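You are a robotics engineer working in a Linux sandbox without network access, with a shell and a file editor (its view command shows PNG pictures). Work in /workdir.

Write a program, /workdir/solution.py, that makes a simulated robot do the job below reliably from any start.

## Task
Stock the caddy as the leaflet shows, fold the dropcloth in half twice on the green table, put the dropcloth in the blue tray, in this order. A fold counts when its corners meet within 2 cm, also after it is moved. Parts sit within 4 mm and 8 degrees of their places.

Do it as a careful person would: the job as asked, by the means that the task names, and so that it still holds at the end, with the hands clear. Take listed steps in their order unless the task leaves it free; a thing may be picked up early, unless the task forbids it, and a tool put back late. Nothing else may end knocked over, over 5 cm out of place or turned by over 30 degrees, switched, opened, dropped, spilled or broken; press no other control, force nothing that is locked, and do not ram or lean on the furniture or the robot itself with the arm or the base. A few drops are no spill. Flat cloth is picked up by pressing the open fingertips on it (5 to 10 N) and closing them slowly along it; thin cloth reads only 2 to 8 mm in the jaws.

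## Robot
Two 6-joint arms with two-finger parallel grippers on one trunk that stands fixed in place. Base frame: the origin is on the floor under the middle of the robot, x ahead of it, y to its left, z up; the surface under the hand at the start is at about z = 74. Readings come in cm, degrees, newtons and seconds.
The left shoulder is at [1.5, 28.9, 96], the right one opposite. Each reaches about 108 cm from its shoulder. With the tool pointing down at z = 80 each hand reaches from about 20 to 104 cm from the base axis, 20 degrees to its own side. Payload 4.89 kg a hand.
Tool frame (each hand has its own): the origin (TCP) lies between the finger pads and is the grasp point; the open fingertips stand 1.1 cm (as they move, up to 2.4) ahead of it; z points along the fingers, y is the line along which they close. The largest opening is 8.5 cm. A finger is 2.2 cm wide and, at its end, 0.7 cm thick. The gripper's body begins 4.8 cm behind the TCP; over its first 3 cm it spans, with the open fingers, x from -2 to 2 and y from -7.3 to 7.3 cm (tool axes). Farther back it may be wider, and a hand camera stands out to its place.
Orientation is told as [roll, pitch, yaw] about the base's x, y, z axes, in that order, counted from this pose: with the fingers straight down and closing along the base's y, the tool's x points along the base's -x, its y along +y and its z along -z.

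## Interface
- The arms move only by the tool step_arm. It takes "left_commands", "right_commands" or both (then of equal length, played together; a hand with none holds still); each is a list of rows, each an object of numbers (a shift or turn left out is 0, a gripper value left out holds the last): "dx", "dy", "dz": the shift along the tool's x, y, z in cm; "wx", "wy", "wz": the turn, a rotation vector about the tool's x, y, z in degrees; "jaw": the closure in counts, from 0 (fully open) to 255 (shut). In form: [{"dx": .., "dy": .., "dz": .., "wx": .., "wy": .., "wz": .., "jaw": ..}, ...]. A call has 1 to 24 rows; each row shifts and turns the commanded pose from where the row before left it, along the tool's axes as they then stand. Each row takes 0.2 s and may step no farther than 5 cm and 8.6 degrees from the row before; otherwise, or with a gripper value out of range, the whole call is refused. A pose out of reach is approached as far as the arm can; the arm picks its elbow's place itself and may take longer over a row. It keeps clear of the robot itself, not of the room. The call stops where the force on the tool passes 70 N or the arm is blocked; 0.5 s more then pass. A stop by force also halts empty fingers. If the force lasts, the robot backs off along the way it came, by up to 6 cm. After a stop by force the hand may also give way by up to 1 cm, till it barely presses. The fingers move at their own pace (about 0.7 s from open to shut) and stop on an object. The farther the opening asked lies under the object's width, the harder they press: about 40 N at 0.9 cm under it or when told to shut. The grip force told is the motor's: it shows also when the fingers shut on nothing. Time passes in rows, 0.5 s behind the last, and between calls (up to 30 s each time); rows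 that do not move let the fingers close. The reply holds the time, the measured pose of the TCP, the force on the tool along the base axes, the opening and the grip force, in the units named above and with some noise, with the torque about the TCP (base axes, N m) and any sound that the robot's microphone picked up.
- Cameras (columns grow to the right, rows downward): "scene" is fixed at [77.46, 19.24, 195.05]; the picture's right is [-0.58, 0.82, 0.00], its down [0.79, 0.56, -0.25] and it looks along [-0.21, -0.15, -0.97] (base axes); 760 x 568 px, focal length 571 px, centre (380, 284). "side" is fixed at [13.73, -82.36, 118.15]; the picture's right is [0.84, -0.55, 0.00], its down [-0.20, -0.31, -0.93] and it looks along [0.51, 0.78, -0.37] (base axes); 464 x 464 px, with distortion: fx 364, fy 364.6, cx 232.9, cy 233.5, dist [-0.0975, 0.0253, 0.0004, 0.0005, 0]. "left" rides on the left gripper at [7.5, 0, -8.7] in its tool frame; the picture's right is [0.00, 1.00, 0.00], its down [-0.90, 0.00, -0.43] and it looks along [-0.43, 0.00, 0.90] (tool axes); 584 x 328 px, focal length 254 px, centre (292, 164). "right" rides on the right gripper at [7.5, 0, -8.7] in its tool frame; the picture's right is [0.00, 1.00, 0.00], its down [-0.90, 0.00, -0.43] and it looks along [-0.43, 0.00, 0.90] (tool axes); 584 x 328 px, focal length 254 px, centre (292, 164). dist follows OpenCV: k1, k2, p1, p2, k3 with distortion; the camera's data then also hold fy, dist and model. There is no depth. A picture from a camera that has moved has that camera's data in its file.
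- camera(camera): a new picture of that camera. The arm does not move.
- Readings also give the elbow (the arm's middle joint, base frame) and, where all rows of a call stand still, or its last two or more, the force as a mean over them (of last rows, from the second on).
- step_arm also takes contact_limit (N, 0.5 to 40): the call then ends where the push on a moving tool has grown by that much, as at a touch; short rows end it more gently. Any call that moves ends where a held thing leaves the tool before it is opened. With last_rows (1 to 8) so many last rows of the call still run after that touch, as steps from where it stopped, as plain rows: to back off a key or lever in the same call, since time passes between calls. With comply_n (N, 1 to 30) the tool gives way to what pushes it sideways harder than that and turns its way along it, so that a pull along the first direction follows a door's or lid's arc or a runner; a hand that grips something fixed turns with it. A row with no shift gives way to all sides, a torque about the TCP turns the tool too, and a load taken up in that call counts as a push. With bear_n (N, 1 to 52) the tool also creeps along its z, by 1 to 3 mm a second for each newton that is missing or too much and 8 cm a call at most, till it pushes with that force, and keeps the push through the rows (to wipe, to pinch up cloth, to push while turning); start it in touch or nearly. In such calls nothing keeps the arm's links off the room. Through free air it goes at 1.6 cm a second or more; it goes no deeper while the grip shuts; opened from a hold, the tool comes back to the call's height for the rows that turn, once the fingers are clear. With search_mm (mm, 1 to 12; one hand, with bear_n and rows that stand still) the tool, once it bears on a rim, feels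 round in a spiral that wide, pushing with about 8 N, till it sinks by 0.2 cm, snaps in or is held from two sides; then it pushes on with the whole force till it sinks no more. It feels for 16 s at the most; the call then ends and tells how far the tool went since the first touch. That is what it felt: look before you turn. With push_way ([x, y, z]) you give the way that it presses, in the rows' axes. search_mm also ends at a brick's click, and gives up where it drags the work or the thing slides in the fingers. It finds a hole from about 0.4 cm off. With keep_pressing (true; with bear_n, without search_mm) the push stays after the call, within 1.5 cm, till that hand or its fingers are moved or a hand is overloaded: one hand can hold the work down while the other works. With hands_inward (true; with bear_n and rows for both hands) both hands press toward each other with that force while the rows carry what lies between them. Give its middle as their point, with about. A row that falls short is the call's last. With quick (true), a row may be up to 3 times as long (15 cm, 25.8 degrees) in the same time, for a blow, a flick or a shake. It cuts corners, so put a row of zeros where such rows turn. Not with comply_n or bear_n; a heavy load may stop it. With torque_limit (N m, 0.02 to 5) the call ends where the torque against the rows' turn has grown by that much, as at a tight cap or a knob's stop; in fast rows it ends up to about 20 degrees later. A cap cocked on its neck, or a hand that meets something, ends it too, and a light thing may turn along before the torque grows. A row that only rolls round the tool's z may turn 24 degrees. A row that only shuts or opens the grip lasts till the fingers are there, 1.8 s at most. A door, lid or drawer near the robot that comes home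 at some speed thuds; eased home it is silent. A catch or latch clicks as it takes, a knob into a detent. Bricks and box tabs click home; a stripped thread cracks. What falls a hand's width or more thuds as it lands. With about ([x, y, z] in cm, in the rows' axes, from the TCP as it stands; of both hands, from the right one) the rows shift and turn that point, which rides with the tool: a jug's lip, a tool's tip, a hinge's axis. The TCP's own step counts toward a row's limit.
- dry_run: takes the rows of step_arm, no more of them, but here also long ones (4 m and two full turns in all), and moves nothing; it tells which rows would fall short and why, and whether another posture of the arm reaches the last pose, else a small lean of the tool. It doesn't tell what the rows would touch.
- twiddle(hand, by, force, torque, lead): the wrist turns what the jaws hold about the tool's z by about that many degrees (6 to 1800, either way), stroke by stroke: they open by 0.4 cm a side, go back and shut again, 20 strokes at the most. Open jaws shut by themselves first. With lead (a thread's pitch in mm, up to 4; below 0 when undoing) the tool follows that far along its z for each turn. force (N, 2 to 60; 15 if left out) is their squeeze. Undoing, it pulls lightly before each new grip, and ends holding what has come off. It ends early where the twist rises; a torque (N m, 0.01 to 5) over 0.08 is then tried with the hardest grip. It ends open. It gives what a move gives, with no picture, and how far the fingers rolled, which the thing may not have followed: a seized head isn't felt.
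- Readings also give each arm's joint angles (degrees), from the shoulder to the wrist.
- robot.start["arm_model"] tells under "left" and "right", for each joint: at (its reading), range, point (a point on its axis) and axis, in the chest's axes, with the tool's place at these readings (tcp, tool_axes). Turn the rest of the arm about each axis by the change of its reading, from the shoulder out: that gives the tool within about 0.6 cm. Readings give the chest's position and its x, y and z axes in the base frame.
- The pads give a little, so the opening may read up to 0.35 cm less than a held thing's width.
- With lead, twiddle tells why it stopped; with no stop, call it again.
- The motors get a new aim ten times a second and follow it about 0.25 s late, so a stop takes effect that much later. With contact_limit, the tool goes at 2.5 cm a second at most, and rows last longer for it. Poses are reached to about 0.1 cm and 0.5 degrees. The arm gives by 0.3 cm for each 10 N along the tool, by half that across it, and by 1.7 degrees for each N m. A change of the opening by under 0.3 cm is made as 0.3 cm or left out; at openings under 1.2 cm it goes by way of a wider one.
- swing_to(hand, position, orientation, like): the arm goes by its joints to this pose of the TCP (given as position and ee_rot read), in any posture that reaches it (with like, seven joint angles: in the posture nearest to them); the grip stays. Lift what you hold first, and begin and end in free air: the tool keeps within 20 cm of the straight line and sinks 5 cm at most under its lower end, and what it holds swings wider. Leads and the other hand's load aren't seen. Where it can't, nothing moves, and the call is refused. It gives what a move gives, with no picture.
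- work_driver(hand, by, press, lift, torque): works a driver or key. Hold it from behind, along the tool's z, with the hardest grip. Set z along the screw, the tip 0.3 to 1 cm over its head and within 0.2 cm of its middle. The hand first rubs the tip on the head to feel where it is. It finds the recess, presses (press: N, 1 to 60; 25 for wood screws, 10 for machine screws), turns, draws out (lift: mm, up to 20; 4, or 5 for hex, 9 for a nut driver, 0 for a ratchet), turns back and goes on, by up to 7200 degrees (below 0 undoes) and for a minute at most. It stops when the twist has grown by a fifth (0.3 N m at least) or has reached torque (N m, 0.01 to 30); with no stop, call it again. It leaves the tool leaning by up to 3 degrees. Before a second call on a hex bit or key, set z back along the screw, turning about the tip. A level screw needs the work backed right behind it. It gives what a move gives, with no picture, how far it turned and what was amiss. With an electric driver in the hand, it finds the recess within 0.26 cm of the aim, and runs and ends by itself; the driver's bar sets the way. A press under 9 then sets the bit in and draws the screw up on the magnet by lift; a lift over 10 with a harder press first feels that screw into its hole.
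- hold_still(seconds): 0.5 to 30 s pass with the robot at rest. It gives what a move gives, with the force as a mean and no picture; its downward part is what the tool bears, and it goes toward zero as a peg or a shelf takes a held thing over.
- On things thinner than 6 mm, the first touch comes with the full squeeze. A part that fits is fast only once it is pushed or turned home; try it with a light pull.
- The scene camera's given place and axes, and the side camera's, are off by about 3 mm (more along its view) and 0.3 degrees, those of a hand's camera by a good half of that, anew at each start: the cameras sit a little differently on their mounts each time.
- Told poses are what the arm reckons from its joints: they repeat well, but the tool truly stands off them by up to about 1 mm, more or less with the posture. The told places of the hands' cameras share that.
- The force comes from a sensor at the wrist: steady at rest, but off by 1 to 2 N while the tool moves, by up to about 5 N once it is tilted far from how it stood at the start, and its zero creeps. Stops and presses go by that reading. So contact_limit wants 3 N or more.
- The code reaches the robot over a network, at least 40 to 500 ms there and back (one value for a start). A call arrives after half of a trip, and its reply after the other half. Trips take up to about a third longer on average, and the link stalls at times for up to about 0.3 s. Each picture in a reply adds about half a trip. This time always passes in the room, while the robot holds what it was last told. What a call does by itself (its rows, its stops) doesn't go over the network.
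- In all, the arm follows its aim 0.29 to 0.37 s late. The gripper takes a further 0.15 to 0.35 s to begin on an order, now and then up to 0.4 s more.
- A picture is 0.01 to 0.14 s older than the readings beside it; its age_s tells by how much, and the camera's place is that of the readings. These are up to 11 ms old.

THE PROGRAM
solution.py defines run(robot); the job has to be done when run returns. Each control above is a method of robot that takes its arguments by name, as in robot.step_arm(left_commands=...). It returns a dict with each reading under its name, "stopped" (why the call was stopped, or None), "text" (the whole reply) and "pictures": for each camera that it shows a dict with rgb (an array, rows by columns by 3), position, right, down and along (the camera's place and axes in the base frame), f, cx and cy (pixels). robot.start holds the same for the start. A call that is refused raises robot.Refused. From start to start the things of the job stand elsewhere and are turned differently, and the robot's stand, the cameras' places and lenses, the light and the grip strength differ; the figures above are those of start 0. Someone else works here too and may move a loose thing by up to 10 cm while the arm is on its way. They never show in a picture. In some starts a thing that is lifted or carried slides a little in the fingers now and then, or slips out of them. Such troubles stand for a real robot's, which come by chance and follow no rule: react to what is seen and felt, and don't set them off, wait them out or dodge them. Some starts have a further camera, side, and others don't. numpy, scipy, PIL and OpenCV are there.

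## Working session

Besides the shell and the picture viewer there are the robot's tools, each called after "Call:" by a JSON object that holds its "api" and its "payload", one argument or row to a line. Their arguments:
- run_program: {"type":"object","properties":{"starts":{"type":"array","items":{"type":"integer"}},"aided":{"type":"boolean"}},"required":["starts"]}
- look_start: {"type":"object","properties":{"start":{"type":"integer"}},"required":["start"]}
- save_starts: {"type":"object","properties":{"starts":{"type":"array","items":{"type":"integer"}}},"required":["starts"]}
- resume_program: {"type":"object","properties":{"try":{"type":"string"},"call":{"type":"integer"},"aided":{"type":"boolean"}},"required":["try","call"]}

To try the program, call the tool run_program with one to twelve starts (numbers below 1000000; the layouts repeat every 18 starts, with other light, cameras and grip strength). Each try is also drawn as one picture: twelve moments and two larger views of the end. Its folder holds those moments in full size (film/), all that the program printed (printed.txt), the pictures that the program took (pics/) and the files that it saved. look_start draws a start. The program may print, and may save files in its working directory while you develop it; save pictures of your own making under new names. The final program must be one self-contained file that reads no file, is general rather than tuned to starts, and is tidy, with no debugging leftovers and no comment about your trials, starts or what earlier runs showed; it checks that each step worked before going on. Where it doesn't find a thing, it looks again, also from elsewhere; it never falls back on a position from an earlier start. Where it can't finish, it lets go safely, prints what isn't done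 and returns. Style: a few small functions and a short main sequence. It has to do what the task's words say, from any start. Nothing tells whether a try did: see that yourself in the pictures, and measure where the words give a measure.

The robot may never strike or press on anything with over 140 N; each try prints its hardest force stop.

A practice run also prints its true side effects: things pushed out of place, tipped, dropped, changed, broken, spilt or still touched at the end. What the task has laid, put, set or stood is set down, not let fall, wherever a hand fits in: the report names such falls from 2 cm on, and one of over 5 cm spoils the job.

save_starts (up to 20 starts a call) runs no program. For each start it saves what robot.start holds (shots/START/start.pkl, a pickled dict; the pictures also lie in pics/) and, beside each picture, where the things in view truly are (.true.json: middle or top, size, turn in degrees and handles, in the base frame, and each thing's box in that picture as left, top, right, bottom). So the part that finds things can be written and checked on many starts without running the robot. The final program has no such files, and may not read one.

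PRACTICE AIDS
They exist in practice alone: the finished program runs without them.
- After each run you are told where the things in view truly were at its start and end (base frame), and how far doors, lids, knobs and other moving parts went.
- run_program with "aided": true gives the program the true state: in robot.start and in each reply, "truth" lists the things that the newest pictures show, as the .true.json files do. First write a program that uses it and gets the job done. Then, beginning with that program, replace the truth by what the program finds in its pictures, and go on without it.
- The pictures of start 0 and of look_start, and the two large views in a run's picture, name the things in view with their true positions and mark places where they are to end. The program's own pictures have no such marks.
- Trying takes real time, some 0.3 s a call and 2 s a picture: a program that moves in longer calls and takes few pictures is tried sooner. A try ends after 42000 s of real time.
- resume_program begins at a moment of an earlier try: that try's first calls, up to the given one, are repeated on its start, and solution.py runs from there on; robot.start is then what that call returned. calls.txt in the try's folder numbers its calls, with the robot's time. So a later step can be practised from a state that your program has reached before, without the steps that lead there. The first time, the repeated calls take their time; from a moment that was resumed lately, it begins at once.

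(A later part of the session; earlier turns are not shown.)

```bash
cd /workdir; wc -l src/*.py; cat src/p9_main.py; cat build.py
```

```text
  272 src/p1_core.py
  151 src/p2_vision.py
  188 src/p3_parts.py
  383 src/p4_stock.py
  150 src/p5_sheet.py
  550 src/p6_cloth.py
    8 src/p9_main.py
 1702 total

# ---------------------------------------------------------------- the job

def run(robot):
    arms = Arms(robot)
    arms.move(LEFT, Pose(vec(45, 45, 108), tool_axes()))
    bench = study_bench(arms)
    stock_caddy(arms, bench)
import sys,glob,re
src=''.join(open(f).read() for f in sorted(glob.glob('/workdir/src/p*.py')))
if 'final' in sys.argv: src=re.sub(r'^ *note\(.*\n','',src,flags=re.M)
else:
    src+=open('/workdir/dev.py').read()
    for f in sys.argv[1:]: src+='\n'+open(f).read()
open('/workdir/solution.py','w').write(src); compile(src,'s','exec'); print(src.count('\n'),'lines')
```

```bash
cd /workdir; cat src/p1_core.py src/p3_parts.py
```

```text
"""Stock the paint caddy, fold the dropcloth twice and lay it in the blue tray.

Lengths are in cm, angles in degrees and forces in N. Places are in the base frame.
"""
from collections import namedtuple
from itertools import islice, product

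import cv2
import numpy as np
from scipy.spatial.transform import Rotation

HANDS = LEFT, RIGHT = "left", "right"
SIDE, OTHER = {LEFT: 1, RIGHT: -1}, {LEFT: RIGHT, RIGHT: LEFT}
SHOULDER = {LEFT: np.array([6.0, 42.0]), RIGHT: np.array([6.0, -42.0])}
TABLE = 74.0
CAMERA_MOUNT = np.array([7.5, 0.0, -8.8])


class Setback(Exception):
    """A step did not work out; it may be tried again."""


class Unfinished(Exception):
    """A step of the job could not be done."""


# ---------------------------------------------------------------- geometry

Pose = namedtuple("Pose", "place axes")
Solid = namedtuple("Solid", "xy yaw half radius bottom top lean", defaults=[0])


def vec(*values):
    return np.hstack(values).astype(float)


def norm(vectors):
    return np.linalg.norm(vectors, axis=-1)


def unit(vectors):
    return vectors / np.maximum(norm(vectors), 1e-9)[..., None]


def wrap(angle, period=360):
    return (angle + period / 2) % period - period / 2


def heading(direction):
    return np.degrees(np.arctan2(direction[1], direction[0]))


def toward(angle):
    return vec(np.cos(np.radians(angle)), np.sin(np.radians(angle)))


def turn(rotation_vector):
    return Rotation.from_rotvec(rotation_vector, degrees=True).as_matrix()


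def spin(yaw):
    return turn([0, 0, yaw])


def tool_axes(yaw=0, pitch=0, roll=0):
    """Axes of a tool that points down at zero angles."""
    return spin(yaw) @ turn([0, pitch, 0]) @ turn([roll, 0, 0]) @ np.diag([-1.0, 1.0, -1.0])


def turn_between(axes, other):
    return Rotation.from_matrix(axes.T @ other).as_rotvec(degrees=True)


def compose(outer, inner):
    return Pose(outer.place + outer.axes @ inner.place, outer.axes @ inner.axes)


def relative(origin, pose):
    return Pose(origin.axes.T @ (pose.place - origin.place), origin.axes.T @ pose.axes)


def shifted(pose, shift):
    return Pose(pose.place + shift, pose.axes)


def at_height(pose, z):
    return Pose(vec(pose.place[:2], z), pose.axes)


def between(start, end, share):
    return Pose(start.place + (end.place - start.place) * share,
                start.axes @ turn(turn_between(start.axes, end.axes) * share))


def spread_out(pose, points):
    """Points given in a pose's own frame, in the base frame."""
    return pose.place + points @ pose.axes.T


def placed(points, xy, yaw, z=0.0):
    return points @ spin(yaw).T + vec(xy, z)


def gap(points, solids):
    """Distance from each point to the nearest upright rounded box, negative inside one."""
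    nearest = np.full(points.shape[:-1], 99.0)
    for solid in solids:
        offset = points[..., :2] - solid.xy - (points[..., 2:] - solid.bottom) * (solid.lean, 0)
        beyond = np.abs(offset @ spin(solid.yaw)[:2, :2]) - solid.half
        side = norm(np.maximum(beyond, 0)) + np.minimum(beyond.max(-1), 0) - solid.radius
        height = np.maximum(points[..., 2] - solid.top, solid.bottom - points[..., 2])
        nearest = np.minimum(nearest, np.maximum(side, height))
    return nearest


def ring(radius, z, x=0.0, y=0.0, count=48):
    """A level circle as edge pieces, each a point and its neighbour along the edge."""
    angle = np.linspace(0, 2 * np.pi, count, endpoint=False)[:, None] + [0, 0.01]
    return np.stack([x + radius * np.cos(angle), y + radius * np.sin(angle), z + 0 * angle], -1)


def line(start, end, spacing=0.4):
    """A straight edge as edge pieces."""
    start, end = vec(*start), vec(*end)
    count = max(2, round(norm(end - start) / spacing))
    share = np.linspace(0, 1, count + 2)[1:-1, None] + [0, 0.001]
    return start + share[..., None] * (end - start)


def frame(half_x, half_y, z, x=0.0, y=0.0):
    """A level rectangle as edge pieces."""
    corners = [(x + i * half_x, y + j * half_y, z) for i, j in ((1, 1), (-1, 1), (-1, -1), (1, -1))]
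    return np.concatenate([line(corners[k - 1], corners[k]) for k in range(4)])


# ---------------------------------------------------------------- the gripper's shape

def fingertip(width):
    """How far the fingertips stand ahead of the TCP at this opening."""
    return float(np.interp(width, [0, 1.8, 3.1, 4.5, 5.8, 7.2, 8.5], [2.47, 2.47, 2.38, 2.24, 1.97, 1.6, 1.13]))


def finger_sections(width):
    """Corners of cross-sections through both fingers, in the tool frame."""
    tip, inner, knuckle = fingertip(width), width / 2, 6.3 + 0.14 * width
    sections = [(tip, 1.1, inner, inner + 0.75), (tip - 0.7, 1.1, inner, inner + 1.35),
                (tip - 2.2, 1.1, inner, inner + 1.35), (tip - 3.8, 1.1, inner, inner + 1.35),
                (tip - 4.7, 1.9, inner, inner + 3.1), (-4.8, 1.9, 0.7, (inner + 3.1 + knuckle) / 2),
                (-6.7, 1.9, 0, knuckle), (-9.6, 1.9, 0, knuckle)]
    return np.array([[[(x, side * y, z) for x in (-half, half) for y in (near, far)]
                      for z, half, near, far in sections] for side in (-1, 1)])


def hand_points(width):
    """Points on the outside of the gripper, its camera and the wrist, in the tool frame."""
    corners = finger_sections(width).reshape(-1, 4, 3)
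    fingers = [(corners[:, i] + corners[:, j]) / 2 for i in range(4) for j in range(i, 4)]
    wrist = [ring(4.3, z, count=12)[:, 0] for z in (-8, -12, -16, -20, -25, -30)]
    camera = list(product((-5.3, 6, 8, 10), (-2.2, 0, 2.2), (-8, -12)))
    return np.concatenate(fingers + wrist + [camera])


def forearm_room(hand, tool, solids):
    """How far the forearm's end keeps from the solids; it comes down low when the tool leans outward."""
    wrist = tool.place - 24.2 * tool.axes[:, 2]
    out = wrist[:2] - SHOULDER[hand]
    across = vec(toward(heading(out) + SIDE[hand] * np.degrees(np.arcsin(min(1, 13.4 / norm(out)))) + 90), 0)
    joint = wrist - 10 * unit(np.cross(tool.axes[:, 2], across))
    return gap(joint + across * SIDE[hand] * vec(-4, 1, 6, 11, 16)[:, None], solids).min() - 8


# ---------------------------------------------------------------- moving

def row_between(start, end):
    step = vec(relative(start, end).place, turn_between(start.axes, end.axes))
    return dict(zip(("dx", "dy", "dz", "wx", "wy", "wz"), step.tolist()))


def jaw_counts(width):
    return int(np.clip(round((8.52 - width) / 0.0334), 0, 255))


class Arms:
    """Both arms, with the poses they were last told and their latest readings."""

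    def __init__(self, robot):
        self.robot, self.reading = robot, robot.start
        self.aim = {hand: self.pose(hand) for hand in (LEFT, RIGHT)}
        self.camera_error = {hand: np.zeros(6) for hand in (LEFT, RIGHT)}

    def pose(self, hand):
        return Pose(vec(*self.reading[hand + "_position"]), tool_axes(*self.reading[hand + "_ee_rot"][::-1]))

    def width(self, hand):
        return self.reading[hand + "_grip_width"]

    def squeeze(self, hand):
        return self.reading[hand + "_grip_force"]

    def force(self, hand):
        return vec(*self.reading[hand + "_ft_force"])

    def look(self, hand):
        data = self.robot.camera(camera=hand)["pictures"][hand]
        return Picture(data, self.pose(hand), self.width(hand)).correct(self.camera_error[hand])

    def reaches(self, ways):
        """Whether the hands can pass through their lists of poses."""
        rows = {hand + "_commands": [row_between(*pair) for pair in zip([self.aim[hand]] + way, way)]
                for hand, way in ways.items()}
        try:
            return "short" not in self.robot.dry_run(**rows)["text"]
        except self.robot.Refused:
            return False

    def send(self, rows, **options):
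        self.reading = self.robot.step_arm(**{hand + "_commands": rows[hand] for hand in rows}, **options)
        note(self.reading, rows, options)

    def follow(self, ways, step=4.5, width=None, **options):
        """Move the hands together through their lists of poses; tells whether they got to the end."""
        if not self.reaches(ways):
            raise Setback("a pose is out of reach")
        tracks = {hand: [self.aim[hand]] for hand in ways}
        for leg, stride in enumerate(np.broadcast_to(step, len(next(iter(ways.values()))))):
            ends = {hand: (tracks[hand][-1], way[leg]) for hand, way in ways.items()}
            count = 1 + int(max(max(norm(b.place - a.place) / stride, norm(turn_between(a.axes, b.axes)) / 8)
                                for a, b in ends.values()))
            for hand in ways:
                tracks[hand] += [between(*ends[hand], (k + 1) / count) for k in range(count)]
        for first in range(1, len(next(iter(tracks.values()))), 24):
            pieces = {hand: [self.aim[hand]] + track[first:first + 24] for hand, track in tracks.items()}
            jaw = {} if width is None else {"jaw": jaw_counts(width)}
            self.send({hand: [row_between(*pair) | jaw for pair in zip(piece, piece[1:])]
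                       for hand, piece in pieces.items()}, **options)
            if not all([self.arrived(hand, piece[-1]) for hand, piece in pieces.items()]):
                return False
        return True

    def arrived(self, hand, aim):
        """Bring the hand's aim up to date after a call, and tell whether the hand got there."""
        pose = self.pose(hand)
        miss = max(norm(pose.place - aim.place), norm(turn_between(pose.axes, aim.axes)) / 4)
        failed = bool(self.reading["stopped"]) or miss > 1.2
        self.aim[hand] = pose if failed or (miss > 0.2 and norm(self.force(hand)) < 2.5) else aim
        return not failed

    def go(self, ways, **options):
        """Like follow, for moves that nothing should stop."""
        if not self.follow(ways, **options):
            raise Setback(self.reading["stopped"] or "a move fell short")

    def move(self, hand, *poses, **options):
        self.go({hand: list(poses)}, **options)

    def feel(self, hand, *poses, limit=6, step=0.45):
        """Move slowly and stop at a touch; tells whether the way was free."""
        return self.follow({hand: list(poses)}, step=step, contact_limit=limit)

    def grip(self, hands, width):
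        self.send({hand: [{"jaw": jaw_counts(width)}] for hand in hands})

    def view(self, hand, eye, yaw=0, pitch=15, width=None):
        """A picture from eye, or from as near to it as the arm reaches."""
        for lean, back in ((0, 0), (12, 0), (24, 2), (24, 8), (36, 14)):
            axes = tool_axes(yaw, pitch - lean)
            pose = Pose(vec(*eye) - (back, 0, 0) - axes @ CAMERA_MOUNT, axes)
            if self.reaches({hand: [pose]}):
                self.move(hand, pose, width=width)
                break
        return self.look(hand)


# ---------------------------------------------------------------- the caddy and its parts

Shape = namedtuple("Shape", "half radius height top spots tolerance width depth flank", defaults=[None])

POT = Shape((0, 0), 2.17, 5.8, np.concatenate([ring(1.81, 5.84), ring(2.19, 5.78)]), ring(1.2, 5.8),
            (0.22, 0.22, 2.5), 4.48, 2.2, line((-2, -1, 0.55), (-2, 1, 0.55), 0.2))
SLEEVE = Shape((0, 0), 1.745, 10, np.concatenate([ring(1.74, 10), ring(0.44, 9.83, count=12)]), ring(1.1, 10),
               (0.32, 0.4, 2.5), 3.5, 3.6, line((-1.7, 0, 1), (-1.7, 0, 9)))
BOTTLE = Shape((0, 0), 1.78, 10, ring(1.055, 10), ring(0.6, 10), (0.4, 0.8, 9), 3.5, 4.8,
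               line((-1, 0, 8.8), (-1, 0, 9.7), 0.1))
TAPE = Shape((0, 0), 5.0, 3.6, np.concatenate([ring(5, 3.6, count=72), ring(3.8, 3.6)]), ring(4.45, 3.6),
             (0.25, 0.25, 2.5), 1.24, 1.7)
BLOCK = Shape((4.62, 1.24), 0, 6.6, frame(4.62, 1.24, 6.56), frame(3.5, 0.6, 6.6), (0.1, 0.12, 1.2), 2.5, 3.0)

WELL_X, WELLS_Y = -4.6, (9.6, 3.2, -3.2, -9.6)
HUB, SLOT, PEGS = (4.0, 0.0), (3.8, -10.0), ((6.8, 9.81), (1.0, 9.81))
CADDY_FLOOR, CADDY_TOP = TABLE + 0.9, TABLE + 3.0
SHELF_TOP = TABLE + 10.0
GOOD_FIT, FAIR_FIT = 0.8, 0.52
RESTING = (1, 1, 0.01, 0.03, 0.03, 5)
CADDY_FRONT = np.concatenate([frame(0.81, 2.6, CADDY_TOP, -8.13, y) for y in WELLS_Y]
                             + [ring(2.3, CADDY_TOP, WELL_X, y, 32) for y in WELLS_Y]
                             + [frame(3.8, 13.02, CADDY_TOP, -5.41)])
CADDY_EDGES = np.concatenate([CADDY_FRONT, ring(3.62, TABLE + 2.35, *HUB), ring(1.95, TABLE + 2.35, *HUB, 32),
                              line((9.2, -7, CADDY_FLOOR), (9.2, 13, CADDY_FLOOR)),
                              line((-1, 13, CADDY_FLOOR), (9.2, 13, CADDY_FLOOR))])


def tint(colour):
    """Redness, blueness and brightness of a colour, on a log scale."""
    red, green, blue = np.log(np.moveaxis(colour, -1, 0) + 4)
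    return np.stack([red - green, blue - green, (red + green + blue) / 3], -1)


def patch_tints(picture, caddy):
    """The tints of the colour patches in front of the wells."""
    spots = [placed(frame(0.4, 2, CADDY_TOP, -8.13, y)[:, 0], caddy[:2], caddy[2]) for y in WELLS_Y]
    return tint(np.array([np.median(picture.colours(points), axis=0) for points in spots]))


def outline(shape, eye):
    """The edges of a part that can be seen from eye, all in the part's own frame."""
    body = 7.6 if shape is BOTTLE else 4.2 if shape is POT else shape.height
    if shape is BLOCK:
        foot = frame(*shape.half, 0.05)
        corners = [vec(4.6, 1.16) * sign for sign in product((-1, 1), repeat=2)]
        corners = [corner for corner in corners if ((eye[:2] - corner) * corner > 0).any()]
    else:
        foot = ring(shape.radius, 0.05, count=72)
        aside = np.degrees(np.arccos(min(1, shape.radius / norm(eye[:2]))))
        corners = [shape.radius * toward(heading(eye) + side * aside) for side in (-1, 1) if aside]
    outward = (foot[:, 1] - foot[:, 0])[:, [1, 0]] * (1, -1)
    foot = foot[(outward * (eye - foot[:, 0])[:, :2]).sum(1) > 0]
    return np.concatenate([shape.top, foot] + [line((*c, 0), (*c, body)) for c in corners])


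def fit_part(pictures, shape, pose, spread, solids=()):
    """Refine a part's pose (the middle of its foot, and its axes); returns it with the fit's quality.

    The spread allows for shifts and turns along the tool's axes and for a squeeze between its fingers.
    """
    outlines = [outline(shape, (picture.eye - pose.place) @ pose.axes) for picture in pictures]
    tcp, (_, across, _) = pictures[0].tool.place, pictures[0].tool.axes.T
    axes = pictures[0].tool.axes if len(spread) > 6 else np.eye(3)
    pivot = tcp if len(spread) > 6 else pose.place

    def moved(numbers):
        rotation = turn(axes @ numbers[3:6])
        return Pose(pivot + axes @ numbers[:3] + rotation @ (pose.place - pivot), rotation @ pose.axes)

    def model(numbers):
        trial = moved(numbers)
        shapes = [spread_out(trial, edges) for edges in outlines]
        return [(picture, edges - numbers[6:].sum() * ((edges - tcp) @ across)[..., None] * across)
                for picture, edges in zip(pictures, shapes)]

    guess = vec(np.zeros(6), spread[6:])
    numbers, quality = fit_edges(model, guess, vec(*spread), solids, (7, 5, 3, 2))
    return moved(numbers), quality


def best_fit(pictures, shape, poses, spread, solids=()):
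    """Fit a part from the first guess and, unless that fit is clearly good, from all the others too."""
    best = fit_part(pictures, shape, poses[0], spread, solids)
    if best[1] > GOOD_FIT:
        return best
    other = max((fit_part(pictures, shape, pose, spread, solids) for pose in poses[1:]), key=lambda fit: fit[1])
    return other if other[1] > best[1] + 0.04 else best


def lies(pose):
    return pose.axes[2, 2] < 0.5


def middle_of(shape, pose):
    return pose.place + pose.axes[:, 2] * shape.height / 2


def resting(shape, xy, yaw, lying):
    """The pose of a part with its middle over a place on the table; lying, it has its top toward the yaw."""
    axes = spin(yaw) @ turn([0, 90 * lying, 0])
    return Pose(vec(xy, TABLE + (shape.radius if lying else shape.height / 2)) - axes[:, 2] * shape.height / 2, axes)


def has_colour(pictures, part, pose):
    """Whether a thing at this pose has the part's colour rather than that of one like it; glare washes a colour out."""
    spots = spread_out(pose, (part.shape.flank if lies(pose) else part.shape.spots)[:, 0])
    views = [picture.colours(spots)[picture.shows(spots)] for picture in pictures]
    colours = [np.median(view, axis=0) for view in views if len(view) >= 8]
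    if not colours:
        return False
    colour = np.median([colour for colour in colours if colour.max() <= 235] or colours, axis=0)
    misses = norm((tint(colour) - [part.tint, *part.rivals]) / part.shape.tolerance)
    return misses[0] < (2.6 if colour.max() > 235 else 1.15) and misses[0] == misses.min()


def find_resting(pictures, part, lying, centre, half, cell):
    """Poses at which such a part stands, or else lies on its side, in a region; the best come first."""
    shape, found = part.shape, []
    edges = frame(shape.height / 2, shape.radius, shape.radius) if lying else shape.top
    yaws = range(-90, 90, 4) if lying or shape is BLOCK else (0,)
    for score, xy, yaw in best_matches(pictures, centre, half, cell, edges + (0, 0, TABLE), yaws, 100):
        for flip in (0, 180) if lying else (0,):
            poses = [resting(shape, xy + shift, yaw + flip, lying) for shift in around(0.45)]
            if score > 0.2 and len(found) < 16 and has_colour(pictures, part, poses[0]):
                pose, quality = best_fit(pictures, shape, poses, RESTING)
                found.append((score + quality, resting(shape, middle_of(shape, pose)[:2], heading(pose.axes[:, 1]) - 90, lying)))
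    note("found", part.name, lying, [(round(score, 2), middle_of(shape, pose)[:2], heading(pose.axes[:, 1]) - 90) for score, pose in found[:3]])
    return [pose for score, pose in sorted(found, key=lambda entry: -entry[0]) if score > (0.85 if lying else 1)]


def around(distance):
    return [vec(0, 0)] + [distance * toward(angle) for angle in (0, 180, 90, 270, 45, 225, 135, 315)]


def find_in_hand(picture, shape, held):
    """A held part's pose in the tool frame, starting from its last known one, and the fit's quality."""
    tool = picture.tool
    guesses = [Pose(turn([0, lean, 0]) @ held.place + (shift, 0, slide), turn([0, lean, 0]) @ held.axes)
               for lean, shift in ((0, 0), (0, -0.5), (0, 0.5), (-8, 0), (8, 0), (-16, 0), (16, 0))
               for slide in (0, 0.5, 1, 1.5, 2, 2.5)]
    spread = (0.2, 0.05, 0.15, 0.3, 1, 2 if shape is TAPE else 0.3, 0.06 if shape is TAPE else 1e-4)
    pose, quality = best_fit([picture], shape, [compose(tool, guess) for guess in guesses], spread)
    return relative(tool, pose), quality


def find_caddy(pictures, centre, half):
    """The caddy's x, y and yaw in a region, or None."""
    score, xy, yaw = best_matches(pictures, centre, half, 0.2, CADDY_FRONT, range(-45, 46, 3))[0]
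    caddy, quality = fit_caddy(pictures, vec(xy, yaw))
    note("caddy found", score, caddy, quality)
    return caddy if quality > 0.6 else None


def fit_caddy(pictures, caddy, solids=()):
    def model(numbers):
        return [(picture, placed(CADDY_EDGES, numbers[:2], numbers[2])) for picture in pictures]

    return fit_edges(model, caddy, vec(1, 1, 3), solids, (7, 5, 3, 2))


def calibrate(pictures, caddy):
    """The caddy's pose and how the camera sits on its mount, from views of the caddy from several sides."""
    def model(numbers):
        return [(picture.correct(numbers[3:]), placed(CADDY_EDGES, numbers[:2], numbers[2])) for picture in pictures]

    spread = vec(1, 1, 3, 0.2, 0.2, 0.2, 0.3, 0.3, 0.3)
    numbers, quality = fit_edges(model, vec(caddy, np.zeros(6)), spread, (), (7, 5, 3, 2))
    note("calibrated", numbers, quality)
    if quality < 0.65:
        raise Setback("the views of the caddy do not agree")
    return numbers[:3], numbers[3:]


def find_furniture(pictures, caddy):
    """The table's near right corner and the middle of the leaflet shelf's front edge."""
    corner = np.concatenate([line((0, 0, TABLE), (0, 50, TABLE)), line((0, 0, TABLE), (35, 0, TABLE))])
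    table = best_matches(pictures, caddy[:2] + (-19, -24), (9, 11), 0.25, corner)[0][1]
    grid = level_grid(table + (48, 23), (8, 14), SHELF_TOP - 1.8, 0.2)
    brightness = np.ma.masked_array([tint(picture.colours(grid))[..., 2] for picture in pictures],
                                    [~picture.shows(grid) for picture in pictures])
    out_of_shade = np.ma.median(brightness[:, 4:] - brightness[:, :-4], axis=(0, 2))
    front = grid[out_of_shade.argmax(), 0, 0]
    ends = np.concatenate([line((0, 22.4, SHELF_TOP), (3.5, 22.4, SHELF_TOP), 0.2),
                           line((0, -22.4, SHELF_TOP), (2, -22.4, SHELF_TOP), 0.2),
                           line((0, 20.4, SHELF_TOP), (0, 22.4, SHELF_TOP), 0.2)])
    return table, best_matches(pictures, vec(front, table[1] + 23), (0.08, 10), 0.15, ends)[0][1]
```

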